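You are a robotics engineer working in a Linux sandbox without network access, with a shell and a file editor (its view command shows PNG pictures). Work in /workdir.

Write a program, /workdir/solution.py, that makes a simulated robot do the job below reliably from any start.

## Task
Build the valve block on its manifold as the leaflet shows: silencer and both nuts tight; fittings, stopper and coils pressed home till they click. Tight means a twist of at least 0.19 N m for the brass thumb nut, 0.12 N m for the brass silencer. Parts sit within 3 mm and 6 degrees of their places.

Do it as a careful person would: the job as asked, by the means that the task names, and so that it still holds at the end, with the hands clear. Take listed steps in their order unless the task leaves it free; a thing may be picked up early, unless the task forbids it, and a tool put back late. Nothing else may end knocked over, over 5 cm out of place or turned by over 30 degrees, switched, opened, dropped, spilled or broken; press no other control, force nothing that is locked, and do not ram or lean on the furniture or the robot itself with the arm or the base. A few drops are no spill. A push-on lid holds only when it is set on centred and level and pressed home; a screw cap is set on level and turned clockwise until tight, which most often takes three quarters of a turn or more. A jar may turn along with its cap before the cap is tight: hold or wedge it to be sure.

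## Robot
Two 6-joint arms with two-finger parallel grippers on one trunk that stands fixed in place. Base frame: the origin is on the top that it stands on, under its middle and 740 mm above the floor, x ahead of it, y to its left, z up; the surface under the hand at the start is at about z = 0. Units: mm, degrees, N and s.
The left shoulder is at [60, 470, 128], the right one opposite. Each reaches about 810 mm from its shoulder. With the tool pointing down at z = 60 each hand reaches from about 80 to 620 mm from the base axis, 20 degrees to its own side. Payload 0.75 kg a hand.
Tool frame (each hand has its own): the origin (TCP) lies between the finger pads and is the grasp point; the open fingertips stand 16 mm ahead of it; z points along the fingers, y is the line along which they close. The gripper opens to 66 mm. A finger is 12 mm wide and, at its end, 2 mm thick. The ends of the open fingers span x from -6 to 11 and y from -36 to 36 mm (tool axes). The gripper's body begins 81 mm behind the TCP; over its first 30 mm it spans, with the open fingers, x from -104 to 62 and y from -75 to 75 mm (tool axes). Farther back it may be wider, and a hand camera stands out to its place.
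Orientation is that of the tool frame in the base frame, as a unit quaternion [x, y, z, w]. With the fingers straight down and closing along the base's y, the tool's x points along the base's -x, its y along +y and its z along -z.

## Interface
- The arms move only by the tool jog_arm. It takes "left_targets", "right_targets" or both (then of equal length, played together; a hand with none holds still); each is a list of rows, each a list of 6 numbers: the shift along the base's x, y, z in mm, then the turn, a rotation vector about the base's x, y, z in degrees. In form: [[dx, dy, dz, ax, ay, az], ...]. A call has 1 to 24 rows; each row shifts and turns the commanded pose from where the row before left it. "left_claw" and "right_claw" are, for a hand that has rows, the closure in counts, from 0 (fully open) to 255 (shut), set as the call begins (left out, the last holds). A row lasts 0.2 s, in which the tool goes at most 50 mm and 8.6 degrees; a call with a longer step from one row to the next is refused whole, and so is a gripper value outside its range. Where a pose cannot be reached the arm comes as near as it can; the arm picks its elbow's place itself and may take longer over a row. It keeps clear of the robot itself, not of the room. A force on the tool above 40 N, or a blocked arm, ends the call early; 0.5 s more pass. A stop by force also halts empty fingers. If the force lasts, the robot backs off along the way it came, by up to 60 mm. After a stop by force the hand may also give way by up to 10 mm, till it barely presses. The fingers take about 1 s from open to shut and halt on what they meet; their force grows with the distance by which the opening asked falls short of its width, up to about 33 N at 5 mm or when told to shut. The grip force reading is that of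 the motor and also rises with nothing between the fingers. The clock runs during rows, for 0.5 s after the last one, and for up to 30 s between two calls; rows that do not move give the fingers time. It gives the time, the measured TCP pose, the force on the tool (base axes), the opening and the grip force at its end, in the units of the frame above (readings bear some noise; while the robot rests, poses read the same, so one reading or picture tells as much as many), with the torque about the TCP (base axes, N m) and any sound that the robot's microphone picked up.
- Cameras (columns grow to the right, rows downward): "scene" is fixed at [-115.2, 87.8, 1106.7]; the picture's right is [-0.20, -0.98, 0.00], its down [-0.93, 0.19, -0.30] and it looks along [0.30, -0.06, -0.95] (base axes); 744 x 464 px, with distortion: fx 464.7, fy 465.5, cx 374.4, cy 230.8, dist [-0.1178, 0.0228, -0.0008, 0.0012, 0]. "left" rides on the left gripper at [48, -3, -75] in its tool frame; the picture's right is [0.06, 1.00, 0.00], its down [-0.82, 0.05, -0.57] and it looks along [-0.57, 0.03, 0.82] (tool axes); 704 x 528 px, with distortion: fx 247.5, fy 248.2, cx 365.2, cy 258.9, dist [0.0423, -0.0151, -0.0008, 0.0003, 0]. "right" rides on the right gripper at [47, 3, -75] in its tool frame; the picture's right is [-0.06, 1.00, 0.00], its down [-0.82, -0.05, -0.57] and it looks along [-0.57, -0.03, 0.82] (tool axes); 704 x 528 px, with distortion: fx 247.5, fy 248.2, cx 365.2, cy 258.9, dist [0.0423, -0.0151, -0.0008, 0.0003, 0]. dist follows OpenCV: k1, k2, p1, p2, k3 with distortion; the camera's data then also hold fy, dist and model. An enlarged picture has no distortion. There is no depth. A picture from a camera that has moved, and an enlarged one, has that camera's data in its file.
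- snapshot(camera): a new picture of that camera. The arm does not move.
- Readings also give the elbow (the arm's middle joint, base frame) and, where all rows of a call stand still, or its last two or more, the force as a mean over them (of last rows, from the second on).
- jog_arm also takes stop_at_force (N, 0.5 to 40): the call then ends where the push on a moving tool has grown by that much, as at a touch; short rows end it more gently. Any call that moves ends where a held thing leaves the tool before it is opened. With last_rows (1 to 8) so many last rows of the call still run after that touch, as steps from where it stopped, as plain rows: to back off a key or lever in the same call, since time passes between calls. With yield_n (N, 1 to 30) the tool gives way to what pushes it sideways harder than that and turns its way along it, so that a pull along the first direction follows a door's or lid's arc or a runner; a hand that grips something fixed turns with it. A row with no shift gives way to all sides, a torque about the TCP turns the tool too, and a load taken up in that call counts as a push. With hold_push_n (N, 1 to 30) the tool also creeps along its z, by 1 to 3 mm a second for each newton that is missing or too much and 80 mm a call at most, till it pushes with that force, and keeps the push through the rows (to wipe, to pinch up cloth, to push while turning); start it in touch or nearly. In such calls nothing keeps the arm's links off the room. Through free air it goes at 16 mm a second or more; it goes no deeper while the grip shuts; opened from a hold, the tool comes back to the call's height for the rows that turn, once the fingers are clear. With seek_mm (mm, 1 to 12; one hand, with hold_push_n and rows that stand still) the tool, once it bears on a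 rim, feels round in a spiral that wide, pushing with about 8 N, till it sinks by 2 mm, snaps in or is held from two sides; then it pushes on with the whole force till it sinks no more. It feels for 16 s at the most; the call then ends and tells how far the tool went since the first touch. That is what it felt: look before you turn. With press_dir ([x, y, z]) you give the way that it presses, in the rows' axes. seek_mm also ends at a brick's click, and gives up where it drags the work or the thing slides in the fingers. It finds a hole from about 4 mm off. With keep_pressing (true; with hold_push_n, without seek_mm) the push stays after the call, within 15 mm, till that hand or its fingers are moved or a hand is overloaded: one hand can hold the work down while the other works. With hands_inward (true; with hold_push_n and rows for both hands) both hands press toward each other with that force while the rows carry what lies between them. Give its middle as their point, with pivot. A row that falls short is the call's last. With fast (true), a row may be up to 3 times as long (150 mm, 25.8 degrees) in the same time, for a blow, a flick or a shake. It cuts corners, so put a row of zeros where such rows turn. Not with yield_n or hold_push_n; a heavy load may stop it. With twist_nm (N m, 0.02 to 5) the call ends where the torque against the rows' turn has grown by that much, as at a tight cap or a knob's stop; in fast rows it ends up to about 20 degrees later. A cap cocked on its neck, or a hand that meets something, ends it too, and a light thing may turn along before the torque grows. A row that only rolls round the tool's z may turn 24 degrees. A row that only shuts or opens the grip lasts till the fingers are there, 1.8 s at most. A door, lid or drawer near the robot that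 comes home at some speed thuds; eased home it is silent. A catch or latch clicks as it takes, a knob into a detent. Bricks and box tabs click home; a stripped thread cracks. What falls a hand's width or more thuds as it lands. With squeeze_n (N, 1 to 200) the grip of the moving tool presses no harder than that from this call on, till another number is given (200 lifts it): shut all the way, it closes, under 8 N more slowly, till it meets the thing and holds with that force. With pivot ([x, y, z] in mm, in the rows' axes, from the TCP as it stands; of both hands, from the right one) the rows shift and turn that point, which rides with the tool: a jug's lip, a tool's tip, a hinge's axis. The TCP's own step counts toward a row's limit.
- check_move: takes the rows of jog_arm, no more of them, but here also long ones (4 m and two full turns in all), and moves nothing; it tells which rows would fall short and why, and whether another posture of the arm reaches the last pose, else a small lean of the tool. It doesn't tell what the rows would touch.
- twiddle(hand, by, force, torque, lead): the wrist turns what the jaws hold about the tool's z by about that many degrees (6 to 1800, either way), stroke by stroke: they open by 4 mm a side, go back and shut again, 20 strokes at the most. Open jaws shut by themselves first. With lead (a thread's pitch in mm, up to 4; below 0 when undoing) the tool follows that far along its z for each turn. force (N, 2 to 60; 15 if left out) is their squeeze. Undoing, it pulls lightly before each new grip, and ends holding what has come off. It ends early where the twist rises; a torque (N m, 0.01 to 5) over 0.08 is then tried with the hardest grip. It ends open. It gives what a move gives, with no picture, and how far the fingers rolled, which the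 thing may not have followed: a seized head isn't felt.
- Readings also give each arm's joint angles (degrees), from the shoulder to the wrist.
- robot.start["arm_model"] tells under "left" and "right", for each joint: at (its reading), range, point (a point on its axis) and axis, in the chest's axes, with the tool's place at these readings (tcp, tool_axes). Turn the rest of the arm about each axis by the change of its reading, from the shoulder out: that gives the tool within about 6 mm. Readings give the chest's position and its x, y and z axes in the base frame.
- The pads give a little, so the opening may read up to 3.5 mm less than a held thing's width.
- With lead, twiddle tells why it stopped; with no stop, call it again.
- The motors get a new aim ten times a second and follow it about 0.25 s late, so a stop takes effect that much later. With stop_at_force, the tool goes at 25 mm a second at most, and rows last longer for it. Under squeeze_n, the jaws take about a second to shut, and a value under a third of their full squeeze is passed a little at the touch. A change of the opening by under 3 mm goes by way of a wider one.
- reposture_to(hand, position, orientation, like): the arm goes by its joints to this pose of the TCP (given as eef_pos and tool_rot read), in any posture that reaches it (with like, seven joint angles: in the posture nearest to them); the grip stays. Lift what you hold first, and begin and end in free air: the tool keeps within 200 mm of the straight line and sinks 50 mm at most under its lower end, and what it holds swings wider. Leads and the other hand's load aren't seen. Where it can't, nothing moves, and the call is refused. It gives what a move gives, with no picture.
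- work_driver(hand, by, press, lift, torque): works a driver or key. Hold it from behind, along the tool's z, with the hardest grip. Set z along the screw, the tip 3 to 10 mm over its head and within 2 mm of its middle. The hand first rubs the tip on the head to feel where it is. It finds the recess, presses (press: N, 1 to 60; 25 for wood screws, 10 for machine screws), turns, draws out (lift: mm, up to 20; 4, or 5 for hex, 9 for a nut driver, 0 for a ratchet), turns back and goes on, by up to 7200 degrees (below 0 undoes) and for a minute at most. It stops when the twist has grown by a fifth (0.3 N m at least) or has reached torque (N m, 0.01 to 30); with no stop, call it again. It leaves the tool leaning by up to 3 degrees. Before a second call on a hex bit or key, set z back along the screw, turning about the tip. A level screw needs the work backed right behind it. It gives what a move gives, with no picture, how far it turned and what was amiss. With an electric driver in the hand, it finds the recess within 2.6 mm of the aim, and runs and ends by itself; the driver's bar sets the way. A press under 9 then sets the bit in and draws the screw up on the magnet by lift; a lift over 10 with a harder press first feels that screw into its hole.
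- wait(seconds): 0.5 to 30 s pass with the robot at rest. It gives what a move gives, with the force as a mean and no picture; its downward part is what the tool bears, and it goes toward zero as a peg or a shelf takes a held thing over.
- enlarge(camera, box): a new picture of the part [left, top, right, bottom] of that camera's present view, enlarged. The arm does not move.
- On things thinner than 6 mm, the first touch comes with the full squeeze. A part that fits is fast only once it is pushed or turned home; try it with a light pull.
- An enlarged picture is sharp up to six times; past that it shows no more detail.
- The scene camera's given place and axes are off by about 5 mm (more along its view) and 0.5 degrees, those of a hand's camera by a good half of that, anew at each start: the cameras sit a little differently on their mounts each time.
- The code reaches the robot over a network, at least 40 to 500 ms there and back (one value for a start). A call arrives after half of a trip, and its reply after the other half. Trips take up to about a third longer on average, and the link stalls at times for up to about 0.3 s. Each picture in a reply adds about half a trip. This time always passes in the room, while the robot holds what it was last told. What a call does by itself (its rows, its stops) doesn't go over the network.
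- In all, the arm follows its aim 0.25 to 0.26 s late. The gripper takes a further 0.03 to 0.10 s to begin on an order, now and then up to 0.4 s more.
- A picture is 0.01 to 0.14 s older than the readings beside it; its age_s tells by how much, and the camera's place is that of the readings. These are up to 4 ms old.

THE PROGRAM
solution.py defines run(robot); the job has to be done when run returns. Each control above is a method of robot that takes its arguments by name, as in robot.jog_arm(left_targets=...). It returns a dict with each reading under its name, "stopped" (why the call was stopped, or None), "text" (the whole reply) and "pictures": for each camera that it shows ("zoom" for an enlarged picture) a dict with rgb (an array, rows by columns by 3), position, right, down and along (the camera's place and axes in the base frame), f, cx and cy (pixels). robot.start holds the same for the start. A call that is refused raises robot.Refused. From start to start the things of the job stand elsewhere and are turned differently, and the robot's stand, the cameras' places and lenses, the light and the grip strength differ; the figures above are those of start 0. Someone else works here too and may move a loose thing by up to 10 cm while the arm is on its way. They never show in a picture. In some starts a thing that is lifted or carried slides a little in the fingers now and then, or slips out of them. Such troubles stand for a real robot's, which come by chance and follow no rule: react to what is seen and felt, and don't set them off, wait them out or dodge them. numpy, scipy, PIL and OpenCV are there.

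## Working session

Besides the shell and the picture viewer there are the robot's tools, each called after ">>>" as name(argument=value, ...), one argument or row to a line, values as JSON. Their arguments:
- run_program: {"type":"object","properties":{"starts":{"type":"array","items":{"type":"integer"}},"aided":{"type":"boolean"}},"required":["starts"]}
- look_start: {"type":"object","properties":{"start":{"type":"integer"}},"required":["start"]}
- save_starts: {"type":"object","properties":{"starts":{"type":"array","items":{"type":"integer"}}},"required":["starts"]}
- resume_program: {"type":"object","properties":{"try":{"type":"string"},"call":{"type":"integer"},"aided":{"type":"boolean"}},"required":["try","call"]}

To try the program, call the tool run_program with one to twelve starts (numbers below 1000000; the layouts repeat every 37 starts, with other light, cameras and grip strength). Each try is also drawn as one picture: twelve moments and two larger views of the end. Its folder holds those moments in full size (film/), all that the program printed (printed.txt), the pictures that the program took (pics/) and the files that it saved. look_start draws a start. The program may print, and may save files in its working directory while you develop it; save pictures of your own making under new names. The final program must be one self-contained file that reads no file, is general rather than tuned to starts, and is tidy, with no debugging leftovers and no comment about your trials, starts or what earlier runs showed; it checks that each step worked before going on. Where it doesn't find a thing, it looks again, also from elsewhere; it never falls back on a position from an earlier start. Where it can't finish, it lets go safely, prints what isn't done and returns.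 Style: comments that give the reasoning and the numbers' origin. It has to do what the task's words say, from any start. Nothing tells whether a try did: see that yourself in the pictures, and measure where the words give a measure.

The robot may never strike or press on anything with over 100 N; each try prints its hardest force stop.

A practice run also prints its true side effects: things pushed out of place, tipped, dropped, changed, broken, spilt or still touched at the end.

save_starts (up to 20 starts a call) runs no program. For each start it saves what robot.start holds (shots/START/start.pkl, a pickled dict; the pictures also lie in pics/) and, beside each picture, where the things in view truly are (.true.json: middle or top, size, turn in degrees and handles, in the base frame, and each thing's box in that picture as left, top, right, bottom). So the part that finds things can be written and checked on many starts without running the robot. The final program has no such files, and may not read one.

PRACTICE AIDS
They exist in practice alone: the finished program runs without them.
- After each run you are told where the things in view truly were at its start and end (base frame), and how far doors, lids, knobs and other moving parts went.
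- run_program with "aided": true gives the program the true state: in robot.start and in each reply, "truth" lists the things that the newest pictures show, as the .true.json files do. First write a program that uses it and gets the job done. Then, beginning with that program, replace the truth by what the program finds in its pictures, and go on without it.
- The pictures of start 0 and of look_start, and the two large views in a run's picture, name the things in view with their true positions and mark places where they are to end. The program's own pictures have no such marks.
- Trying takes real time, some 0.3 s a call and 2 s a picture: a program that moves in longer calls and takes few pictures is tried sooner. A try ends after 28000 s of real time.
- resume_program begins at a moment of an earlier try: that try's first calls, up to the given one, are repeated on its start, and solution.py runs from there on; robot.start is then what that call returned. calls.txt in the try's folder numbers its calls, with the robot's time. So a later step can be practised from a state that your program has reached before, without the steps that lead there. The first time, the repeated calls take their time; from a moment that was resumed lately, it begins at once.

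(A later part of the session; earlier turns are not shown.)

```bash
cd /workdir; cat src/e_cell.py
```

```text
# ----------------------------------------------------------------------------------------------
# The work cell: what stands where, and how a hand gets about and looks
# ----------------------------------------------------------------------------------------------

class Thing:
    def __init__(self, name, shape, T):
        self.name, self.shape, self.T = name, shape, T

    def middle(self):
        return carry(self.T, self.shape.middle)


class Part(Thing):
    """A loose part, until it has a seat."""

    def __init__(self, kind, T):
        super().__init__(kind.name, kind.shape, T)
        self.kind, self.seat = kind, None
        self.error = np.zeros(3)  # by how much the hand that last looked at it in its seat saw it displaced
        self.fitted = None  # its pose in that look, if it could be made out


def bodies_of(things):
    return [(solid, thing.T) for thing in things for solid in thing.shape.solids]


def lowest_of(bodies):
    return min(carry(T, solid.corners)[:, 2].min() for solid, T in bodies)


class Room:
    """The things to keep clear of, as a cloud of points on their skins; only those over the height above."""

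    def __init__(self, things, above):
        self.clouds = [carry(thing.T, thing.shape.skin) for thing in things]
        self.clouds = [cloud[cloud[:, 2] > above] for cloud in self.clouds]
        self.clouds = [cloud for cloud in self.clouds if len(cloud)]
        self.low, self.high = (np.array([end(cloud, 0) for cloud in self.clouds]) for end in (np.min, np.max))

    def clearance(self, T, opening, load=(), cap=30.0, floor=0.0):
        """The least gap, up to cap, round a hand at T and its load of (solid, pose in the tool).

        Fingers and load are measured against a table of the height floor.
        """
        low = fingers_at(T, opening) + [(solid, T @ place) for solid, place in load]
        high = [(box, T) for box in HAND_BODY]
        gap = min(cap, lowest_of(low) - floor, lowest_of(high))
        for solid, at in low + high:
            corners = carry(at, solid.corners)
            low, high = corners.min(0) - max(gap, 0), corners.max(0) + max(gap, 0)
            for k in np.flatnonzero(((self.high > low) & (self.low < high)).all(1)):
                points = self.clouds[k]
                for axis in (2, 1, 0):
                    points = points[(points[:, axis] > low[axis]) & (points[:, axis] < high[axis])]
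                gap = solid.distance(carry(inv(at), points)).min(initial=gap)
        return gap


class Cell:
    def __init__(self, robot):
        self.robot = robot
        self.arms = [Arm(robot, hand) for hand in ("left", "right")]
        self.things = [Thing("mast", MAST, MAST_POSE), Thing("mast's foot", MAST_FOOT, np.eye(4))]
        self.things += [Thing("arm base", ARM_BASE, pose((*arm.chain.shoulder[:2], 0))) for arm in self.arms]
        self.manifold = None
        self.sightings = []

    def room(self, part, T=None):
        """The room round a part. Given its pose, what it stands on is left out: fingertips may come close to that."""
        return Room([thing for thing in self.things if thing is not part], -1.0 if T is None else part.shape.bottom(T) + 2)

    # Getting about

    def raised(self, arm, q, lift, pull):
        """q with the wrist so much higher and nearer to the shoulder, and the tool turned alike."""
        T, points, _ = arm.chain.forward(q)
        wrist = points[4] - arm.chain.shoulder
        height = wrist[2] + lift
        longest = arm.chain.upper + arm.chain.fore - 8
        radius = min(max(norm(wrist[:2]) - pull, min(norm(wrist[:2]), 260)), np.sqrt(max(longest ** 2 - height ** 2, 1)))
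        found = arm.chain.solve(shifted(T, np.r_[unit(wrist[:2]) * radius, height] - wrist))
        return found if arm.margin(found) > 0 else q

    def toward_body(self, arm, tool):
        """The way to the mast or the arm's base, where the hand could meet one of them; else zero."""
        for axis, reach in ((np.zeros(3), 175), (arm.chain.shoulder, 245)):
            way = (axis - tool[:3, 3]) * (1, 1, 0)
            if norm(way) < reach:
                return unit(way)
        return np.zeros(3)

    def backed(self, arm, q, by):
        """q with the hand so much farther from the robot's body, if it is near that."""
        tool = arm.true_pose(q)
        found = arm.joints_for(shifted(tool, (EZ / 4 - self.toward_body(arm, tool)) * by))
        return found if self.toward_body(arm, tool).any() and arm.margin(found) > 0 else q

    def route(self, arm, goal):
        """A path to the joint readings goal: the lowest of a few that keeps clear of everything."""
        room, load = self.room(arm.held), arm.load(np.eye(4))

        def gap(q):  # a part that has been moved may stand anywhere, and the tallest is 46 mm high
            return room.clearance(arm.true_pose(q), arm.opening, load, floor=35.0)

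        ends = [(arm.true_pose(q)[:3, 3], gap(q)) for q in (arm.q, goal)]

        def spare(q):  # the gap asked for grows with the distance from a tight start or goal
            here = arm.true_pose(q)[:3, 3]
            return gap(q) - min(25, *[min(0.8 * end, end) - 1 + 0.15 * norm(here - point) for point, end in ends])

        def near_body(path):
            return any(self.toward_body(arm, arm.true_pose(q)).any() for q in path)

        best, detours = (-10, None), ((0, 0), (40, 0), (80, 0), (0, 60), (50, 80), (130, 40), (100, 160), (160, 260))
        for (lift, pull), back in itertools.product(detours, (0, 80) if near_body([arm.q, goal]) else (0,)):
            first, last = self.backed(arm, arm.q, back), self.backed(arm, goal, back)
            stops = [arm.q, first, self.raised(arm, first, lift, pull), self.raised(arm, last, lift, pull), last, goal]
            stops = [arm.q] + [b for a, b in zip(stops, stops[1:-1]) if b is not a and b is not goal] + [goal]
            path = [q for a, b in zip(stops, stops[1:]) for q in arm.sweep(a, b, 20)]
            worst = min(map(spare, path))
            if worst > best[0] and near_body(path) and not arm.allows(stops[1:]):
                worst = min(worst, 0) - 6
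            if worst > best[0]:
                best = (worst, stops)
            if worst >= 0:
                break
        if not best[1]:
            raise Trouble("no free way was found for the %s hand" % arm.hand)
        return [q for a, b in zip(best[1], best[1][1:]) for q in arm.sweep(a, b)]

    def other(self, arm):
        return self.arms[arm is self.arms[0]]

    def in_the_way(self, arm):
        """Whether the other hand is near the middle of the table."""
        return self.other(arm).true_pose()[1, 3] * arm.side > -330

    def travel(self, arm, goal):
        if self.in_the_way(arm):
            self.park(self.other(arm))
        self.go(arm, goal)

    def go(self, arm, goal):
        if np.isnan(goal).any():
            raise Trouble("the %s arm is too short" % arm.hand)
        for _ in range(2):
            if arm.follow(self.route(arm, goal)):
                return
        raise Trouble("the %s arm was stopped on its way: %s" % (arm.hand, arm.why))

    def park(self, arm):
        self.go(arm, arm.joints_for(pose(arm.chain.shoulder * (1, 1, 0) + (260, 0, 230), DOWN)))

    # Looking

    def lens(self, arm, q, opening):
        """A view with no picture: what the hand's camera would take in at the readings q."""
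        view = View(self.robot.start["pictures"][arm.hand], arm.true_pose(q) @ arm.mount)
        view.blockers = fingers_at(arm.true_pose(q), opening)
        return view

    def note(self, *values):  # note
        pass  # note
  # note
    def look(self, arm, points=None, zoom=6.0):
        """A picture from the hand's camera; given points, the part of it that holds them."""
        box = None
        if points is not None:
            lens = self.lens(arm, arm.q, arm.opening)
            pixels = np.clip(lens.project(points), 0, lens.size)
            size = lens.size * np.clip((np.ptp(pixels, axis=0) / lens.size).max(), 1 / zoom, 1)
            corner = np.clip((pixels.min(0) + pixels.max(0) - size) / 2, 0, lens.size - size)
            if size[0] < 0.8 * lens.size[0]:
                box = [int(v) for v in np.r_[corner, corner + size]]
        if box:
            picture = self.robot.enlarge(camera=arm.hand, box=box)["pictures"]["zoom"]
        else:
            picture = self.robot.snapshot(camera=arm.hand)["pictures"][arm.hand]
        arm.read_camera(picture)
        view = View(picture, arm.true_pose() @ arm.mount)
        view.blockers = fingers_at(arm.true_pose(), arm.opening)
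        return view

    def viewpoint(self, arm, target, distance, roll=0.0, lean=0.0, side=0.0):
        """Joint readings that show target just over the fingertips, or None.

        The hand is rolled from its arm's plane, and leans outward and sideways by about as much as
        asked: more outward where the arm is too short.
        """
        room, load = self.room(arm.held), arm.load(np.eye(4))
        outward = rot(EZ * heading(target - arm.chain.shoulder))
        sight = unit(vec(-0.15, 0, 1))
        for more, far in sorted(itertools.product((0, -10, 10, 20, 30, 40, 50), (0, 40, 80, 140)), key=lambda c: abs(c[0]) * 3 + c[1]):
            R = outward @ rot((side, -min(lean + more, 55), 0)) @ rot(EZ * roll) @ DOWN
            T = pose(target - R @ (sight * (distance + far) + arm.mount[:3, 3]), R)
            q = arm.joints_for(T)
            if arm.margin(q) > 5 and room.clearance(T, arm.opening, load) >= 28:
                return q
        return None

    # Calibration

    def find_manifold(self, arm):
        """Look for the manifold from high up, from one place after another."""
        first = [self.manifold.middle()] if self.manifold else []
        for target in first + [vec(x, y * arm.side, DECK) for x, y in ((300, 0), (300, 130), (220, -100), (400, -100), (180, 100), (420, 120))]:
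            goal = self.viewpoint(arm, target, 380, roll=-heading(target - arm.chain.shoulder))
            if goal is not None:
                self.travel(arm, goal)
                fit = find_manifold(self.look(arm))
                if fit.support > 0.7 and fit.count > 200:
                    return fit
        raise Trouble("the manifold was not found")

    def calibrate(self):
        """Find the joints' offsets, the cameras' mounts, the manifold and the leaflet."""
        wall = Thing("the room behind the manifold", Shape([Box((140, 300), (-300, 300), (-DECK, 300))], spacing=15.0), None)
        overviews = []
        for arm in self.arms:
            fit = self.find_manifold(arm)
            overviews.append((arm, arm.q, fit.view))
            if not self.manifold:
                self.manifold = Thing("manifold", MANIFOLD, pose((*fit.T[:2, 3], DECK), rot(EZ * heading(fit.T[:3, 0]))))
                self.things += [self.manifold, wall]
            self.note_sighting(arm, fit)
            # Distance, roll, lean and side lean vary as widely as the job's own poses will.
            for distance, roll, lean, side in ((270, -10, 0, 0), (240, 100, 0, 0), (240, 50, 10, 22), (230, 0, 40, 0),
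                                               (380, -30, 45, 0), (250, -70, 10, -20), (230, 40, -10, 0)):
                wall.T = self.manifold.T
                goal = self.viewpoint(arm, carry(wall.T, (-15, 35 * arm.side, 0)), distance, roll * arm.side, lean, side * arm.side)
                if goal is not None:
                    self.travel(arm, goal)
                    self.sight_manifold(arm, self.look(arm, carry(wall.T, MANIFOLD_FACE.corners * 1.25)), 7.0)
            if sum(seen[0] is arm for seen in self.sightings) < 4:
                raise Trouble("the %s camera saw the manifold too seldom to be trusted" % arm.hand)
        self.find_leaflet(overviews, wall)

    def sight_manifold(self, arm, view, play):
        M = self.manifold.T
        fit = Fit(view, MANIFOLD_FACE, M, (play, play, play, 2, 2, 2), [(s, M) for s in MANIFOLD_PINS.solids],
                  facing(view, M, vec(-15, 0, 0)), 2.0)
        if fit.support > 0.65 and fit.count > 120:
            self.note_sighting(arm, fit)

    def find_leaflet(self, overviews, wall):
        """Put the leaflet's stand in the place of the wall that stood in for it, if it is found."""
        M = shifted(self.manifold.T, -EZ * DECK)
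        for further in [None] + [(arm, y) for y in (0, 150, -150) for arm in self.arms]:
            if further:
                arm, y = further
                goal = self.viewpoint(arm, carry(M, (100, y, 0)), 400, 40 * arm.side, 20)
                if goal is None:
                    continue
                self.travel(arm, goal)
                view = self.look(arm)
                overviews = [(arm, arm.q, view)]
            for arm, q, view in overviews:
                view.T, view.blockers = arm.true_pose(q) @ arm.mount, fingers_at(arm.true_pose(q), OPEN)
            views, foot = [view for _, _, view in overviews], inv(LEAFLET_LEAN)
            fits = [Fit(view, LEAFLET, M @ pose((x, y, 0)) @ LEAFLET_LEAN, (12, 12, 1, 0.2, 0.4, 3.5), pivot=foot)
                    for view in views for x in (170, 205, 240) for y in range(-105, 106, 30)]
            # The lines printed on it can pass for its rim in one view, but the paper must end at the rim.
            fit = max(fits, key=lambda fit: fit.support + np.mean([paper_ends(view, fit.T) for view in views]))
            self.note("leaflet", fit.support, fit.count, [round(paper_ends(view, fit.T), 2) for view in views], fit.T)
            if fit.support > 0.75 and fit.count > 70:
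                self.things.remove(wall)
                self.things += [Thing("leaflet", STAND, fit.T), Thing("leaflet's foot", STAND_FOOT, fit.T @ inv(LEAFLET_LEAN))]
                return

    def note_sighting(self, arm, fit):
        """Add a view of the manifold, and fit everything to all views so far."""
        spread = np.linalg.inv(fit.sharpness + 1e-6 * np.eye(6)) + np.diag(vec(0.2, 0.2, 0.3, 0.06, 0.06, 0.05) ** 2)
        weight = np.linalg.inv(np.linalg.cholesky(spread))
        self.sightings.append((arm, arm.q, inv(fit.view.T) @ fit.T @ fit.pivot, fit.pivot, weight))
        # Per arm: six offsets, and the mount's error as the task gives it; then the manifold's place.
        doubt = np.r_[np.tile(vec(2, 2, 2, 2.5, 2.5, 2.5, 3, 3, 3, 0.3, 0.3, 0.3), 2), 50, 50, 0.3, 10]

        def misfit(x):
            M = self.manifold.T @ pose(x[24:27], rot(EZ * x[27]))
            M[2, 3] = DECK + x[26]
            rows = []
            for who, q, seen, pivot, root in self.sightings:
                own = x[12 * self.arms.index(who):]
                camera = who.true_pose(q, own[:6]) @ altered(who.given_mount, own[6:12])
                miss = root @ change_between(camera @ seen, M @ pivot)
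                rows.append(miss / (1 + miss @ miss / 40) ** 0.25)  # a bad view counts for less
            return np.r_[np.ravel(rows), x / doubt]

        guess = np.r_[np.ravel([np.r_[a.offset, change_between(a.given_mount, a.mount)] for a in self.arms]), np.zeros(4)]
        x = least_squares(misfit, guess, x_scale=doubt, method="lm", ftol=1e-3).x
        for who, own in zip(self.arms, x[:24].reshape(2, 12)):
            who.offset, who.mount = own[:6], altered(who.given_mount, own[6:])
        self.manifold.T = self.manifold.T @ pose((x[24], x[25], 0), rot(EZ * x[27]))
```

```bash
cd /workdir; cat src/f_find.py
```

```text
# ----------------------------------------------------------------------------------------------
# Finding the loose parts by their colours and shapes
# ----------------------------------------------------------------------------------------------

# Hue and its tolerance, in degrees, once the table's grey is divided out.
HUES = {"red": (0, 15), "orange": (25, 14), "bronze": (33, 15), "brass": (43, 16), "yellow": (52, 14),
        "green": (131, 40), "blue": (221, 28)}
WARM = ("orange", "bronze", "brass", "yellow")  # these overlap, so a blob of one may be any of them
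# The flat tops of strap and rack are black, but with a sheen they are only a little darker than the table.
GREYS = ("black", "dark", "white")
FAMILIES = (WARM, ("red",), ("green",), ("blue",), ("black",), ("dark",), ("white",))
TABLE = Box((-75, 700), (-650, 610), (0, 30))  # the part of the table that the arms can reach


def ramp(x, zero, one):
    return np.clip((x - zero) / (one - zero), 0, 1)


def disc(diameter):
    return cv2.getStructuringElement(cv2.MORPH_ELLIPSE, (int(diameter) | 1,) * 2)


def stacked(view, shape, T):
    """(colour, outline in pixels) of a shape's solids, the farthest first."""
    height, layers = carry(inv(T), view.T[:3, 3])[2], []
    for solid in sorted(shape.solids, key=lambda s: -abs(s.middle[2] - height)):
        outline = view.silhouette(solid, T)
        if outline is not None and solid.colour == "white":  # only its lit top is brighter than the table
            corners = carry(T, solid.corners)
            top = view.project(corners[np.argsort(corners[:, 2])[4:]]).astype(np.float32)
            layers += [(None, outline), ("white", cv2.convexHull(top)[:, 0])]
        elif outline is not None:
            layers.append((solid.colour, outline))
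    return layers


def fill(canvas, polygon, value):
    cv2.fillPoly(canvas, [np.rint(polygon * 16).astype(np.int32)], value, cv2.LINE_8, 4)


class Blob:
    """A patch of one family of colours; cut tells that it may go on behind a finger or the picture's edge."""

    def __init__(self, family, outline, cut):
        self.family, self.cut = family, cut
        self.middle = (outline.min(0) + outline.max(0)) / 2
        self.size = np.linalg.norm(outline - self.middle, axis=1).max()


class Tints:
    """How much each pixel of a view looks like each of the parts' colours, from 0 to 1.

    clear marks the pixels that may show the table or what is on it: not the fingers, the leaflet or
    the mast. robot marks those that may show the robot's other parts, which have no colour.
    """

    def __init__(self, view, screens, robot, things, grey=None):
        self.view = view
        self.clear = view.cover([(TABLE, np.eye(4))]) & ~view.cover(view.blockers, 1.0) & ~view.cover(screens, 1.0)
        self.robot = view.cover(robot, 3.0)
        self.scale = view.focal[0] / max(view.T[2, 3], 60)  # about so many pixels to the millimetre
        bare = self.clear & ~self.robot & ~view.cover(bodies_of(things), 4.0)
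        shade = view.smooth / self.ground(bare, grey)
        hue, saturation, value = cv2.split(cv2.cvtColor(shade, cv2.COLOR_RGB2HSV))
        glare = ramp(view.smooth[..., 0], 232, 250)  # where red is clipped, warm colours pale and drift toward green
        vivid = ramp(saturation + 0.08 * glare, 0.18, 0.32) * ramp(value * saturation, 0.08, 0.16)
        self.plain = (ramp(saturation, 0.16, 0.1) * ramp(value, 0.6, 0.8) * ramp(value, 1.2, 1.08)).astype(np.float32)
        self.maps = {"black": ramp(value, 0.8, 0.55) * (1 - vivid), "dark": ramp(value, 0.94, 0.78) * (1 - vivid),
                     "white": ramp(shade.min(-1), 1.05, 1.17)}
        self.maps = {colour: image * ~self.robot for colour, image in self.maps.items()}
        for colour, (middle, width) in HUES.items():
            off = wrap(hue - middle)
            off = np.where((off > 0) & (colour in WARM), off * (1 - 0.6 * glare), off)
            self.maps[colour] = vivid * np.exp(-np.square(np.square(off / width)))
        self.maps = {colour: (image * self.clear).astype(np.float32) for colour, image in self.maps.items()}

    def ground(self, bare, grey):
        """The table's colour under every pixel: a smooth mean of the pixels that are near it."""
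        small = cv2.resize(self.view.smooth, None, fx=0.125, fy=0.125, interpolation=cv2.INTER_AREA) + 1
        bare = cv2.resize(bare.astype(np.float32), small.shape[1::-1], interpolation=cv2.INTER_AREA) > 0.9
        enough = bare.mean() > 0.05 or grey is None and bare.any()
        ground = self.grey = np.median(small[bare], 0) if enough else np.median(small, (0, 1)) if grey is None else grey
        blur = float(np.clip(6 * self.scale, 3, 20))
        for near in (0.25, 0.18, 0.13, 0.1):
            weight = (bare * np.exp(-(abs(np.log(small / ground)).max(-1) / near) ** 2)).astype(np.float32)[..., None]
            ground = ((cv2.GaussianBlur(small * weight, (0, 0), blur) + 0.01 * self.grey)
                      / (cv2.GaussianBlur(weight, (0, 0), blur)[..., None] + 0.01))
        return cv2.resize(ground.astype(np.float32), tuple(self.view.size))

    def confirms(self, thing, others):
        """The share of a thing that should show, and of that the shares in its colour and in the table's."""
        layers = stacked(self.view, thing.shape, thing.T)
        if not layers or not any(self.view.inside(outline).any() for _, outline in layers):
            return 0.0, 0.0, 0.0
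        canvas = np.zeros(self.clear.shape, np.uint8)
        for k, (_, outline) in enumerate(layers):
            fill(canvas, outline, k + 1)
        whole = cv2.contourArea(cv2.convexHull(np.vstack([outline for _, outline in layers]).astype(np.float32)))
        near = [other for other in others if norm(other.middle() - thing.middle()) < other.shape.radius + 70 and other is not thing]
        canvas[~self.clear | self.robot | self.view.cover(bodies_of([t for t in near if t.middle()[2] > thing.T[2, 3] - 3]))] = 0
        seen = [cv2.dilate(self.maps[colour], disc(4 * self.scale))[canvas == k + 1]
                for k, (colour, _) in enumerate(layers) if colour]
        seen = np.concatenate(seen)
        if not len(seen):
            return 0.0, 0.0, 0.0
        return np.count_nonzero(canvas) / max(whole, 1), seen.mean(), self.plain[canvas > 0].mean()

    def foreign(self, shape, T, blockers):
        """The share of a shape's visible bulk that shows a colour which it does not have."""
        points = carry(T, shape.middle + 0.8 * (shape.skin - shape.middle))
        points = points[~self.view.hidden(points, self.view.blockers + blockers, 1.0)]
        others = [colour for family in FAMILIES[:4] if not set(family) & set(shape.colours) for colour in family]
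        return self.view.lookup(np.max([self.maps[colour] for colour in others], 0), points).sum() / max(len(points), 1)

    def unexplained(self, things):
        """The maps without what the known things account for."""
        # Anything has shadows and highlights; but the manifold's top is lit, so a black part on it shows.
        parts = self.view.cover(bodies_of([thing for thing in things if thing.shape is not MANIFOLD]), 3.0)
        manifold = [thing for thing in things if thing.shape is MANIFOLD]
        free = ~parts & ~self.view.cover(bodies_of(manifold), 4.0)
        top = self.view.cover([(MANIFOLD_TOP, thing.T) for thing in manifold]) & ~parts
        maps = {"white": self.maps["white"] * free, "black": self.maps["black"] * (free | top),
                "dark": self.maps["dark"] * free + self.maps["black"] * top}
        for family in FAMILIES[:4]:
            free = ~self.view.cover(bodies_of([thing for thing in things if set(thing.shape.colours) & set(family)]), 2.5)
            maps.update({colour: self.maps[colour] * free for colour in family})
        return maps

    def blobs(self, things):
        """The patches of colour that no known thing explains."""
        maps, found = self.unexplained(things), []
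        rim = cv2.erode(self.clear.astype(np.uint8), disc(5), borderValue=0) == 0
        for family in FAMILIES:
            # Holes in the manifold and shadows' cores are black too, but narrower than any black part.
            least = {"black": 14, "dark": 12, "white": 10}.get(family[0], 5)
            mask = (np.max([maps[colour] for colour in family], 0) > 0.6).astype(np.uint8)
            mask = cv2.morphologyEx(mask, cv2.MORPH_OPEN, disc(least * self.scale * 0.9))
            for outline in cv2.findContours(mask, cv2.RETR_EXTERNAL, cv2.CHAIN_APPROX_NONE)[0]:
                if len(outline) > 8:
                    found.append(Blob(family, self.view.on_level(outline[::3, 0], 15.0), rim[outline[:, 0, 1], outline[:, 0, 0]].any()))
        return found

    def match(self, maps, shape, T, reach):
        """Slide a shape by up to reach (mm) to where its colours fit best: (likeness, pose).

        Likeness is the share of its coloured faces that have their colour, less the share of a
        narrow band round it that has the colour too.
        """
        view, middle = self.view, carry(T, shape.middle)
        cell = max(0.7, shape.radius / 45)
        zoom, at = 1 / (cell * view.scale_at(middle)), view.project(middle)
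        layers = [(colour, (outline - at) * zoom) for colour, outline in stacked(view, shape, T)]
        if not layers:
            return -1.0, T
        half = np.minimum(np.ceil(np.max([abs(outline).max(0) for _, outline in layers], 0) + 4 / cell + 2), 300).astype(int)
        canvas = np.zeros(2 * half[::-1] + 1, np.uint8)
        for colour, outline in layers:
            fill(canvas, outline + half, 2 + shape.colours.index(colour) if colour else 1)
        band = (cv2.dilate(canvas, disc(8 / cell)) > 0) & (cv2.dilate((canvas > 1).astype(np.uint8), disc(3)) == 0)
        masks = [canvas == 2 + k for k in range(len(shape.colours))]
        areas = np.array([mask.sum() for mask in masks]) + 1e-3
        shares, slide = np.sqrt(areas) / np.sqrt(areas).sum(), int(reach / cell)
        warp, likeness = np.c_[np.eye(2) * zoom, half + slide - at * zoom], 0
        for colour, mask, area, share in zip(shape.colours, masks, areas, shares):
            window = cv2.warpAffine(maps[colour], warp, tuple(2 * (half + slide) + 1))
            spill = 0.5 if colour in ("black", "dark") else 1.0  # its own shadow lies round a black part
            pattern = share * (mask / area - spill * band / (band.sum() + 1))
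            if area < 1:  # a colour that this pose hides must not be there
                pattern = (canvas > 0) * -cell ** 2 / 100
            likeness = likeness + cv2.matchTemplate(window, pattern.astype(np.float32), cv2.TM_CCORR)
        row, column = np.unravel_index(likeness.argmax(), likeness.shape)
        there = view.on_level(at + (vec(column, row) - slide) / zoom, middle[2])[0]
        return float(likeness.max()), shifted(T, there - middle)


def fit_loose(view, kind, T, blockers, play=2.5):
    """Fit a part that rests at about T. A round one that lies may have tipped on to its thin end."""
    lying = kind.round and abs(T[2, 2]) < 0.5
    length = play * max(1, kind.shape.radius / 40) if abs(T[2, 1]) < 0.5 else play  # a bar's ends are less sure
    spin = 0.01 if kind.round and not lying else min(4.0, 120 * play / 2.5 / kind.shape.radius)
    along = rot(EZ * heading(T[:3, 2])) if lying else rot(EZ * (heading(T[:3, 1]) - 90))
    pivot = inv(T) @ pose(carry(T, kind.shape.middle), along)
    spread = (play, length, 1.5, 0.3, 4 if lying else 0.3, spin)
    fit = Fit(view, kind.shape, T, spread, blockers, pivot)
    if kind is not BLOCK:
        return fit
    # Turned over, the block has the same outline and colour. The holes in its base tell, or from the side its seam.
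    over = pose(kind.shape.middle, rot(EX * 180)) @ pose(-kind.shape.middle)
    fits = [fit, Fit(view, kind.shape, fit.T @ over, spread, blockers, over @ pivot)]
    slants = [angle_between(view.T[:3, 3] - fit.T[:3, 3], -fit.T[:3, 2]) for fit in fits]
    if min(slants) > 65:
        return max(fits, key=lambda fit: (fit.support - 0.4) * fit.count)
    showing = np.argmin(slants)
    face, *holes = view.lookup(view.smooth.mean(-1), carry(fits[showing].T, np.outer((0, -20, 20), EX)))
    return fits[showing if max(holes) < 0.8 * face else 1 - showing]


class Finder:
    """Keeps the cell's list of loose parts true to what the hands' cameras show."""

    CELL = 20.0

    def __init__(self, cell, stock):
        self.cell, self.stock = cell, stock  # stock: how many there are of each kind
        grid = np.meshgrid(*[np.arange(a + 25, b - 20, self.CELL) for a, b in TABLE.ends[:2]], [15.0])
        self.spots = np.stack(grid, -1).reshape(-1, 3)
        self.doubt = np.ones(len(self.spots))  # how much each spot still wants looking at
        self.greys = {}
        self.fallen = set()  # the kinds of which one has been dropped

    def loose(self, kind=None):
        return [t for t in self.cell.things if isinstance(t, Part) and not t.seat and kind in (None, t.kind)]

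    def missing(self, kind):
        return self.stock[kind] - sum(isinstance(t, Part) and t.kind is kind for t in self.cell.things)

    def standing(self):
        """The manifold and the parts that are not in a hand."""
        held = [arm.held for arm in self.cell.arms]
        return [t for t in self.cell.things if t is self.cell.manifold or isinstance(t, Part) and t not in held]

    def tints(self, arm, view):
        view.blockers = view.blockers + arm.load(arm.true_pose())
        fixed = [thing for thing in self.cell.things if not isinstance(thing, Part) and thing is not self.cell.manifold]
        robot = bodies_of([thing for thing in fixed if thing.shape in (ARM_BASE, MAST_FOOT)])
        screens = bodies_of([thing for thing in fixed if thing.shape not in (ARM_BASE, MAST_FOOT)])
        tints = Tints(view, screens, robot + arm.bodies()[:1] + self.cell.other(arm).bodies(), self.standing(), self.greys.get(arm))
        self.greys[arm] = tints.grey
        return tints

    def suspect(self, point, radius, weight):
        self.doubt += weight * (np.linalg.norm((self.spots - point)[:, :2], axis=1) < radius)

    def forget(self, part):
        """A part is not where it was. Whoever moved it, it will not have gone much over 10 cm."""
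        self.cell.things.remove(part)
        self.suspect(part.middle(), 130, 2.0)

    def lose(self, part):
        self.fallen.add(part.kind)
        self.forget(part)

    def observe(self, arm):
        """Take a wide picture, drop the parts that it belies and add those that it newly shows."""
        view = self.cell.look(arm)
        tints = self.tints(arm, view)
        self.doubt[self.shown(view, self.cell.things)] *= 0.1
        for part in [part for part in self.loose() if part is not arm.held]:
            shown, agreement, bare = tints.confirms(part, self.standing())
            if shown > 0.55 and agreement < 0.55 and bare > 0.3 and view.scale_at(part.middle()) > 0.45:
                self.forget(part)
        tried, blobs = [], tints.blobs(self.standing())
        while blobs and len(tried) < 24:
            tried.append(min(blobs, key=lambda blob: norm(blob.middle - view.T[:3, 3])))
            if self.examine(arm, tints, tried[-1]):
                blobs = tints.blobs(self.standing())
            blobs = [blob for blob in blobs if not any(blob.family == t.family and norm(blob.middle - t.middle) < 10 for t in tried)]
        return tints

    def examine(self, arm, tints, blob):
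        """Enlarge a blob and add the part that it is; if that fails, it is worth another look."""
        # Parts of one colour may touch and make one blob; but any piece of a black bar would pass for a coil.
        least = 0.6 * blob.size if blob.family[0] in GREYS else 0.3 * min(blob.size, 40)
        most = 2 * blob.size if blob.cut else 4 * blob.size + 5 * (blob.family == ("red",))
        kinds = [kind for kind in self.stock if set(kind.shape.colours) & set(blob.family)
                 and least < kind.shape.radius < most and (self.missing(kind) > 0 or self.loose(kind) and kind not in (STRAP, RACK))]
        eye, part = tints.view.T[:3, 3], None
        if kinds and norm((eye - blob.middle)[:2]) < 1.4 * eye[2]:
            if tints.view.scale_at(blob.middle) < 1.5:
                radius = max(55, 1.3 * blob.size, 2.3 * max(kind.shape.radius for kind in kinds) - blob.size)
                tints = self.tints(arm, self.cell.look(arm, around(blob.middle, radius)))
            part, hope = self.identify(tints, kinds, blob)
            if not part:
                self.suspect(blob.middle, min(blob.size, 90) + 20, hope ** 4)
        if part:
            self.cell.things.append(part)
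        return part

    def supports(self, kind, rest, middle):
        """Heights on which a part near middle may rest: the table, the manifold, the rack or its holes."""
        heights = [0.0]
        for thing in [self.cell.manifold] + self.loose(RACK):
            top, here = thing.shape.solids[0], carry(inv(thing.T), middle)
            if kind is not RACK and (abs(here - top.middle) < top.high - top.middle + 12)[:2].all():
                heights.append(thing.T[2, 3] + top.high[2])
                if kind in (SILENCER, FITTING, STOPPER) and rest is kind.rests[0]:
                    heights.append(heights[-1] - kind.shape.solids[0].z[1])
        return heights

    def oddness(self, kind, rest):
        """How much more proof a rest needs: parts stand upright, unless they are slim or have fallen."""
        if rest is kind.rests[0]:
            return 0.0
        return 0.04 if kind in self.fallen or kind in (SILENCER, FITTING, STOPPER) and rest is kind.rests[1] else 0.14

    def solids_near(self, point, above):
        """The solids near a point that reach over a height, and so may hide what lies there."""
        near = bodies_of([thing for thing in self.standing() if norm(thing.middle() - point) < thing.shape.radius + 80])
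        return [(solid, T) for solid, T in near if carry(T, solid.corners)[:, 2].max() > above]

    def identify(self, tints, kinds, blob):
        """The part of these kinds, however it lies, that explains a blob best, or None; and its score."""
        view, known, middle, size = tints.view, self.standing(), blob.middle, blob.size
        maps, pixel, trials = tints.unexplained(known), view.project(middle), []
        for kind in kinds:
            reach = min(max(size, kind.shape.radius - 0.6 * size) + 6, kind.shape.radius + size)
            step = 15 if kind.shape.radius < 50 else 4
            for rest in kind.rests:
                upright = abs(rest[2, 2]) > 0.9
                yaws = [0] if kind.round and upright else range(0, 180 if upright and 180 in kind.turns else 360, step)
                for height in self.supports(kind, rest, middle):
                    spot = view.on_level(pixel, height + carry(rest, kind.shape.middle)[2])[0]
                    found = [tints.match(maps, kind.shape, pose((*spot[:2], height), rot(EZ * yaw)) @ rest, reach) for yaw in yaws]
                    found.sort(key=lambda match: -match[0])
                    turned = [match for match in found if angle_between(match[1][:3, 0] + match[1][:3, 2], found[0][1][:3, 0] + found[0][1][:3, 2]) > 70]
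                    odd = self.oddness(kind, rest) + 0.03 * (height > 0)
                    trials += [(likeness - odd, odd, kind, T) for likeness, T in found[:1] + turned[:1]]
        trials.sort(key=lambda trial: -trial[0])
        best = (0.0, None)
        for likeness, odd, kind, T in trials[:6]:
            if likeness < max(0.4, trials[0][0] - 0.25):
                break
            fit = fit_loose(view, kind, T, self.solids_near(middle, kind.shape.bottom(T) + 17))
            likeness = tints.match(maps, kind.shape, fit.T, 0)[0]
            whole = view.lookup(tints.clear, carry(fit.T, kind.shape.skin)).mean()
            if kind in (STRAP, RACK):  # a dark edge of the furniture looks like a bar too, but has no ends
                beyond = carry(fit.T, kind.shape.middle + np.outer((-1, 1), EY) * (kind.shape.radius + 9))
                whole *= (view.lookup(tints.clear, beyond) & (view.lookup(maps["black"], beyond) < 0.7)).all()
            score = likeness + fit.support - odd
            self.cell.note("  try", kind.name, likeness, fit.support, whole, blob.cut, fit.T)
            if score > best[0]:
                sure = likeness > 0.5 + 2 * odd and fit.support > 0.45 + odd and whole > 0.9 and not (blob.cut and odd and whole < 0.99)
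                best = (score, Part(kind, fit.T) if sure else None)
        self.cell.note("blob", blob.family[0], blob.middle.round(), blob.size, best[1] and best[1].name)
        return best[1], best[0]

    def pinpoint(self, arm, part):
        """From close by, measure where a loose part is. If it does not fit its place, find it anew."""
        self.observe(arm)
        if part not in self.cell.things:
            raise Changed("the %s is gone from its place" % part.name)
        view = self.cell.look(arm, around(part.middle(), part.shape.radius + 22))
        self.cell.things.remove(part)
        fit = fit_loose(view, part.kind, part.T, self.solids_near(part.middle(), part.shape.bottom(part.T) + 17))
        part.T, tints = fit.T, self.tints(arm, view)
        likeness = tints.match(tints.unexplained(self.standing()), part.shape, fit.T, 0)[0]
        self.cell.note("pinpoint", part.name, fit.support, likeness, fit.T, fit.change if fit.count else None)
        if fit.support < 0.75 or likeness < 0.6:
            found, score = self.identify(tints, [part.kind], Blob(part.shape.colours, around(part.middle(), 10), False))
            if found and score > likeness + fit.support + 0.05:
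                part.T = found.T
            elif likeness + fit.support < 1.0:
                self.suspect(part.middle(), 130, 2.0)
                raise Changed("no %s is to be made out at its place" % part.name)
        self.cell.things.append(part)

    def shown(self, view, things):
        """Which spots a view shows well, with room for a whole part round each."""
        eye = view.T[:3, 3]
        away = np.linalg.norm((self.spots - eye)[:, :2], axis=1)
        shown = (away < 1.1 * eye[2]) & (carry(inv(view.T), self.spots)[:, 2] > 60)
        tall = bodies_of([thing for thing in things if not isinstance(thing, Part) and thing.shape is not MANIFOLD])
        for offset in ((25, 0, 0), (-25, 0, 0), (0, 25, 0), (0, -25, 0)):
            points = self.spots[shown] + offset
            shown[shown] = view.inside(view.project(points)) & ~view.hidden(points, view.blockers, 1.0)
        shown[shown] = ~view.hidden(self.spots[shown] + EZ * 15, tall, 0.0)
        return shown

    def search(self, kinds, tries=24):
        """Look from one place after another until all the parts of these kinds are known."""
        cell, options = self.cell, []
        if all(self.missing(kind) <= 0 for kind in kinds):
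            return True
        for arm in cell.arms:
            for x, y, roll in itertools.product(range(20, 621, 100), range(-60, 561, 120), (-60, 0, 60)):
                goal = cell.viewpoint(arm, vec(x, y * arm.side, 0), 330, roll, -5)
                if goal is not None:
                    options.append([arm, goal, self.shown(cell.lens(arm, goal, OPEN), cell.things), 1.0])
        for _ in range(tries):
            def worth(option):  # doubt cleared, for the time that it takes (about 25 joint degrees a second)
                arm, goal, shown, fresh = option
                return fresh * self.doubt[shown].sum() / (5 + abs(goal - arm.q).max() / 25 + 5 * cell.in_the_way(arm))

            option = max(options, key=worth)
            option[3] *= 0.05
            option[0].set_claw(OPEN)
            cell.travel(*option[:2])
            self.observe(option[0])
            if all(self.missing(kind) <= 0 for kind in kinds):
                return True
        return False
```

```bash
cd /workdir; cat src/g_plan.py
```

```text
# ----------------------------------------------------------------------------------------------
# Choosing a hand and a grasp. Costs are in points; ten of them are about 25 degrees of lean.
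# ----------------------------------------------------------------------------------------------

HOVER = 45.0  # the hand stops and looks this far over a grasp: the tallest part then passes under it
ROUNDABOUT = 200.0  # the cost of a move after which the seat is still more than one move away


class Grasp:
    """The tool's pose G in a part's frame, and the part's width between the fingers."""

    def __init__(self, G, width, cost=0.0):
        self.G, self.width, self.cost = G, width, cost
        self.lean = angle_between(G[:3, 2], -EZ)


@functools.cache
def grasps_of(kind):
    """The grasps of a kind. Those that lean past 55 degrees serve only for a part that has tumbled."""
    found, leans = [], sorted({*range(-55, 60, 5), *range(-170, 181, 10)})
    for closing, width, spots, lowest in kind.grips:
        for spot, lean, flip in itertools.product(spots, leans, (0,) if len(kind.turns) > 1 else (0, 180)):
            R = rot(EZ * closing) @ rot(EY * lean) @ rot(EZ * flip) @ DOWN
            # The tips go up to 7 mm past the spot; their corners, 6 mm aside, stay above lowest.
            room = (spot[2] - lowest - 6 * abs(np.sin(lean * RAD))) / max(np.cos(lean * RAD), 0.3)
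            deepest = float(np.clip(room, 1.0, 7.0)) if abs(lean) < 58 else 6.0
            for past in sorted({deepest, min(deepest, 3.0)}):
                cost = 0.12 * norm(spot[:2]) + 0.6 * (deepest - past) + 3 * (width > 50)
                found.append(Grasp(pose(spot - R[:, 2] * (TIP - past), R), width, cost))
    return found


@functools.cache
def spare_grasps(kind):
    """For a part that has fallen awkwardly: all grasps along its own axes, with the tips 4 mm past a spot in a grid."""
    shape, found = kind.shape, []
    half = np.minimum(np.ptp(shape.corners, axis=0) / 2 - 3, 27)
    for frame in (np.eye(3), rot(EZ * 90), rot(EX * 90)):  # its y is the closing axis
        closing, lines = frame[:, 1], [np.linspace(-size, size, 1 + 2 * round(size / 9)) if size > 5 else [0] for size in abs(frame.T @ half)]
        spots = shape.middle + np.array(list(itertools.product(lines[0], [0], lines[2]))) @ frame.T
        enter, leave = np.stack([solid.crossing(spots - 150 * closing, spots + 150 * closing) for solid in shape.solids], -1) * 300 - 150
        for spot, low, high in zip(spots, np.where(enter < leave, enter, 999).min(1), np.where(enter < leave, leave, -999).max(1)):
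            for lean, flip in itertools.product(range(0, 360, 10), (0, 180)) if 6 < high - low < OPEN - 6 else ():
                R = frame @ rot(EY * lean) @ rot(EZ * flip)
                G = pose(spot + closing * (low + high) / 2 - R[:, 2] * (TIP - 4), R)
                skin = carry(inv(G), shape.skin)
                depth = TIP - skin[abs(skin[:, 0]) < 7, 2].min()
                # The pads must meet the part where it is widest, and near their tips.
                if depth < 22 and all(solid.distance(carry(inv(T), shape.skin)).min() > 0 for solid, T in fingers_at(G, high - low + 0.8)):
                    found.append(Grasp(G, high - low, 0.3 * norm(spot - shape.middle) + 20 * (high - low < 9)))
    return found


def stances(kind, T):
    """The poses that are the same as T, for a part that looks alike when turned."""
    return T @ kind.spins


class Hold:
    """One way for an arm to have a grasp on a part at the pose T, with room for the given opening."""

    def __init__(self, arm, grasp, T, opening, cost):
        self.arm, self.grasp, self.T, self.opening, self.cost = arm, grasp, T, opening, cost
        self.tool = T @ grasp.G


class Holds:
    """All ways to have a part at a pose, by arm and grasp. The hand must also reach a place higher by rise.

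    bound is what each costs at least, from the joints alone. The room round the hand takes longer
    to work out, so that is left until best is asked.
    """

    def __init__(self, planner, kind, T, room, rise=HOVER, slacks=(8, 5, 3), grasps=None, arms=None):
        self.cell, self.room, self.rise, self.slacks, self.known = planner.cell, room, rise, slacks, {}
        self.grasps, self.arms = grasps or grasps_of(kind), arms or planner.cell.arms
        self.poses = stances(kind, T)
        tools = self.poses[None] @ np.array([grasp.G for grasp in self.grasps])[:, None]
        lean = np.arccos(np.clip(-tools[..., 2, 2], -1, 1)) / RAD
        slant, widths = abs(tools[..., 2, 1]), vec(*[grasp.width for grasp in self.grasps])[:, None]
        tips = tools[..., 2, 3] + TIP * tools[..., 2, 2] - 6 * abs(tools[..., 2, 0]) - slant * widths / 2
        fit = (lean < 58) & ((tips > kind.shape.bottom(T) + 0.4) | (len(self.grasps) == 1))  # a grasp that is had is possible
        # The fingers close about level, or as nearly so as a tilted part allows; and the hand stays off the table.
        fit &= slant < np.clip(np.where(fit, slant, 1).min(1, keepdims=True) + 0.05, 0.13, 0.67)
        fit[fit] = (tools[fit, 2, :3] @ HAND_CORNERS.T).min(1) + tools[fit, 2, 3] > 1.5
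        tools, lean, slant = tools[fit], lean[fit], slant[fit]
        self.costs = np.full((len(self.arms), *fit.shape), np.inf)
        for costs, arm in zip(self.costs, self.arms):
            low = arm.joints_for(tools)
            margin = np.minimum(arm.margin(low), arm.margin(arm.joints_for(pose(EZ * rise) @ tools)))
            # With the camera on the high side it looks straight down and hardly sees what is below a part.
            cost = lean * np.where(tools[:, 2, 0] > 0, 0.3, 0.15) + (lean / 25) ** 2 + 30 * slant ** 2
            cost += 25 / np.maximum(margin, 1) + abs(low[:, 5]) / 90
            for failed in planner.failed[arm]:
                cost += 10 * (np.linalg.norm((tools - failed) * (2, 2, 2, 0.03), axis=(1, 2)) < 1.4)  # 25 degrees or 45 mm
            costs[fit] = np.where(margin > 3, cost, np.inf)
        self.costs += vec(*[grasp.cost / 2 for grasp in self.grasps])[:, None]
        self.bound = self.costs.min(-1)

    def best(self, index):
        """The cheapest hold for a flat index into bound, or None."""
        if index not in self.known:
            row, column = divmod(index, len(self.grasps))
            arm, grasp, costs = self.arms[row], self.grasps[column], self.costs[row, column]
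            best, limit = None, np.inf
            for stance in np.argsort(costs):
                if costs[stance] >= limit:
                    break
                tool = self.poses[stance] @ grasp.G
                tight, opening = self.tightness(tool, grasp.width)
                cost = costs[stance] + tight
                if cost < limit:
                    cost += self.crowding(arm, tool)
                if cost < limit:
                    best, limit = Hold(arm, grasp, self.poses[stance], opening, cost), cost
            self.known[index], self.bound[row, column] = best, limit
        return self.known[index]

    def tightness(self, tool, width):
        """The cost of a lack of room, and the opening that makes the best of it."""
        best = (np.inf, None)
        for k, slack in enumerate(self.slacks):
            opening = min(width + 2 * slack, OPEN)
            gap = self.room.clearance(tool, opening, cap=7.0, floor=-20.0)
            if gap > 1.5:
                best = min(best, ((7 - gap) ** 2 / 2.5 + 1.5 * k, opening))
            if not -5 < gap < 5.1:  # a smaller opening cannot do better
                break
        return best

    def crowding(self, arm, tool):
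        """The cost of being near the robot's body, where the controller has the last word.

        The aim runs up to 4 mm ahead of the hand, and the part may turn out to lie a little nearer.
        """
        cell, toward = self.cell, self.cell.toward_body(arm, tool)
        if not toward.any():
            return 0.0
        cost = np.inf
        for spare, price in ((2, 15.0), (7, 0.0)):
            low, high = (arm.joints_for(shifted(tool, (toward - 0.6 * EZ) * spare + EZ * rise)) for rise in (0, self.rise))
            if np.isnan([low, high]).any():
                break
            first, last = (cell.backed(arm, q, 80) for q in (arm.q, high))
            if not arm.allows([cell.raised(arm, first, 80, 100), cell.raised(arm, last, 80, 100), last, high, low], 3):
                break
            cost = price
        return cost


def best_pair(first, second, limit=np.inf):
    """The arm and grasp that suit two places best: (cost, hold, hold), or (inf, None, None)."""
    bound, best = (first.bound + second.bound).ravel(), (np.inf, None, None)
    for index in np.argsort(bound):
        if bound[index] >= min(limit, best[0]):
            break
        there = second.best(index)
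        here = there and first.best(index)
        if here and here.cost + there.cost < min(limit, best[0]):
            best = (here.cost + there.cost, here, there)
    return best


class Move:
    """Take a part by one hold and let it go by another: in its seat, or else on the table."""

    def __init__(self, cost, part=None, take=None, leave=None, home=False):
        self.cost, self.part, self.take, self.leave, self.home = cost, part, take, leave, home


class Planner:
    def __init__(self, cell):
        self.cell = cell
        self.failed = {arm: [] for arm in cell.arms}  # tool poses that came to nothing: others are tried first

    def at_rest(self, part, grasps=None):
        return Holds(self, part.kind, part.T, self.cell.room(part, part.T), grasps=grasps)

    def at_seat(self, seat, part, **choice):
        """Holds at a seat. A leaning hand feels its way in less well, so lean costs more here."""
        S = self.cell.manifold.T @ seat.T
        holds = Holds(self, seat.kind, S, self.cell.room(part, S), seat.entry + 25, (3,), **choice)
        holds.costs += vec(*[0.4 * grasp.lean + (grasp.lean / 10) ** 2 for grasp in holds.grasps])[:, None]
        holds.bound = holds.costs.min(-1)
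        return holds

    def spots(self, part, room, rests):
        """(cost, pose) of free places for a part on the table, in the middle where both arms reach."""
        kind, points, found = part.kind, np.vstack(room.clouds), []
        things = cKDTree(points[points[:, 2] < 150, :2])
        outline = kind.shape.skin[::max(1, len(kind.shape.skin) // 80)]
        for rest in rests:
            upright = abs(rest[2, 2]) > 0.9
            yaws = [0] if kind.round and upright else range(0, 180 if upright else 360, 30)
            for x, y, yaw in itertools.product(range(110, 481, 30), range(-240, 241, 30), yaws):
                T = pose((x, y, 0), rot(EZ * yaw)) @ rest
                gap = things.query(carry(T, outline)[:, :2])[0].min()
                if gap > 18 and np.hypot(x, y) > 175 and np.hypot(x - 60, abs(y) - 470) > 250:
                    found.append((max(0, 45 - gap) ** 2 / 100 + norm(T[:3, 3] - self.cell.manifold.middle()) / 100, T))
        return [found[k] for k in np.random.default_rng(0).permutation(len(found))[:900]]

    def plan(self, parts, seat):
        """The best next move toward filling a seat with one of these parts."""
        ways, best = [], Move(np.inf)
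        for part in parts:
            ways.append((part, self.at_rest(part), self.at_seat(seat, part)))
            cost, take, leave = best_pair(*ways[-1][1:], best.cost)
            best = Move(cost, part, take, leave, True) if take else best
        # Setting a part down to take it anew costs time, and a slim one may topple.
        detour = 22 if seat.kind in (SILENCER, FITTING, STOPPER) else 16
        for part, start, end in sorted(ways, key=lambda way: way[1].bound.min()):
            if start.bound.min() + end.bound.min() + detour + 4 < best.cost:
                best = self.by_table(part, start, end, detour, best)
        for part, _, end in ways:
            if best.cost > ROUNDABOUT:
                best = self.by_table(part, self.at_rest(part, spare_grasps(part.kind)), end, detour + 20, best)
        return best if best.part else self.make_way(parts)

    def by_table(self, part, start, end, detour, best):
        """The best move to a spot from which the seat is easier, if it beats the move best.

        Where no spot leads to the seat, as for a part on its head, any will do that stands it more
        upright, or at least gives a hand room to lean the way that would right it.
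        """
        kind, room, options = part.kind, self.cell.room(part), []
        leans = vec(*[grasp.lean for grasp in end.grasps])
        for cost, T in self.spots(part, room, kind.rests + kind.tipped if tilt_of(part.T) > 30 else kind.rests[:1]):
            onward = Holds(self, kind, T, room)
            there = onward if start.grasps is end.grasps else Holds(self, kind, T, room, grasps=start.grasps)
            righting = onward.bound[:, leans < tilt_of(T) - 35].min(initial=60) if tilt_of(T) > 60 else 0
            options.append((detour + cost, there, onward, ROUNDABOUT + tilt_of(T) + righting))

        def bound(option):
            cost, there, onward, roundabout = option
            return cost + (start.bound + there.bound).min() + min((onward.bound + end.bound).min(), roundabout)

        for count in range(len(options)):
            if count % 10 == 0:  # the bounds rise as holds turn out to be blocked
                options.sort(key=bound, reverse=True)
                if bound(options[-1]) >= best.cost or count > 150 and best.part:
                    break
            cost, there, onward, roundabout = options.pop()
            first, take, leave = best_pair(start, there, best.cost - cost)
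            if take:
                cost += first + min(best_pair(onward, end, best.cost - cost - first)[0], roundabout)
                best = Move(cost, part, take, leave) if cost < best.cost else best
        return best

    def make_way(self, parts):
        """No hand gets at any of these parts: a move that takes a neighbour away."""
        def distance(point):
            return min(norm(point - part.middle()) for part in parts)

        def frees(gone):
            rest = [thing for thing in self.cell.things if thing not in gone + parts]
            ways = [Holds(self, part.kind, part.T, Room(rest, part.shape.bottom(part.T) + 2)) for part in parts]
            return any(best_pair(holds, holds, 150)[1] for holds in ways)

        others = [thing for thing in self.cell.things if isinstance(thing, Part) and thing.kind.grips and not thing.seat
                  and thing not in parts and distance(thing.middle()) < thing.shape.radius + 110]
        if others and frees(others):
            for other in sorted(others, key=lambda thing: distance(thing.middle()) - thing.shape.radius - 200 * frees([thing])):
                room, start = self.cell.room(other), self.at_rest(other)
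                for _, T in sorted(self.spots(other, room, other.kind.rests[:2]), key=lambda spot: spot[0] + tilt_of(spot[1])):
                    if distance(T[:3, 3]) > other.shape.radius + 120:
                        cost, take, leave = best_pair(start, Holds(self, other.kind, T, room), 60)
                        if take:
                            return Move(cost, other, take, leave)
        raise Trouble("no hand can get at the %s" % parts[0].name)

    def as_held(self, arm):
        """Narrows a choice of holds to the grasp that an arm has."""
        return {"arms": [arm], "grasps": [Grasp(inv(arm.hold), arm.width)]}

    def spot_for(self, arm, near):
        """A hold by which to set down what an arm has, however it has it, not far from a point."""
        part, room, options = arm.held, self.cell.room(arm.held), []
        for cost, T in self.spots(part, room, part.kind.rests + part.kind.tipped):
            holds = Holds(self, part.kind, T, room, **self.as_held(arm))
            options.append((cost + holds.bound.min() + tilt_of(T) / 3 + norm(T[:3, 3] - near) / 30, holds))
        for _, holds in sorted(options, key=lambda option: option[0]):
            if holds.best(0):
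                return holds.best(0)
        raise Trouble("there is no place to set down the %s" % part.name)
```

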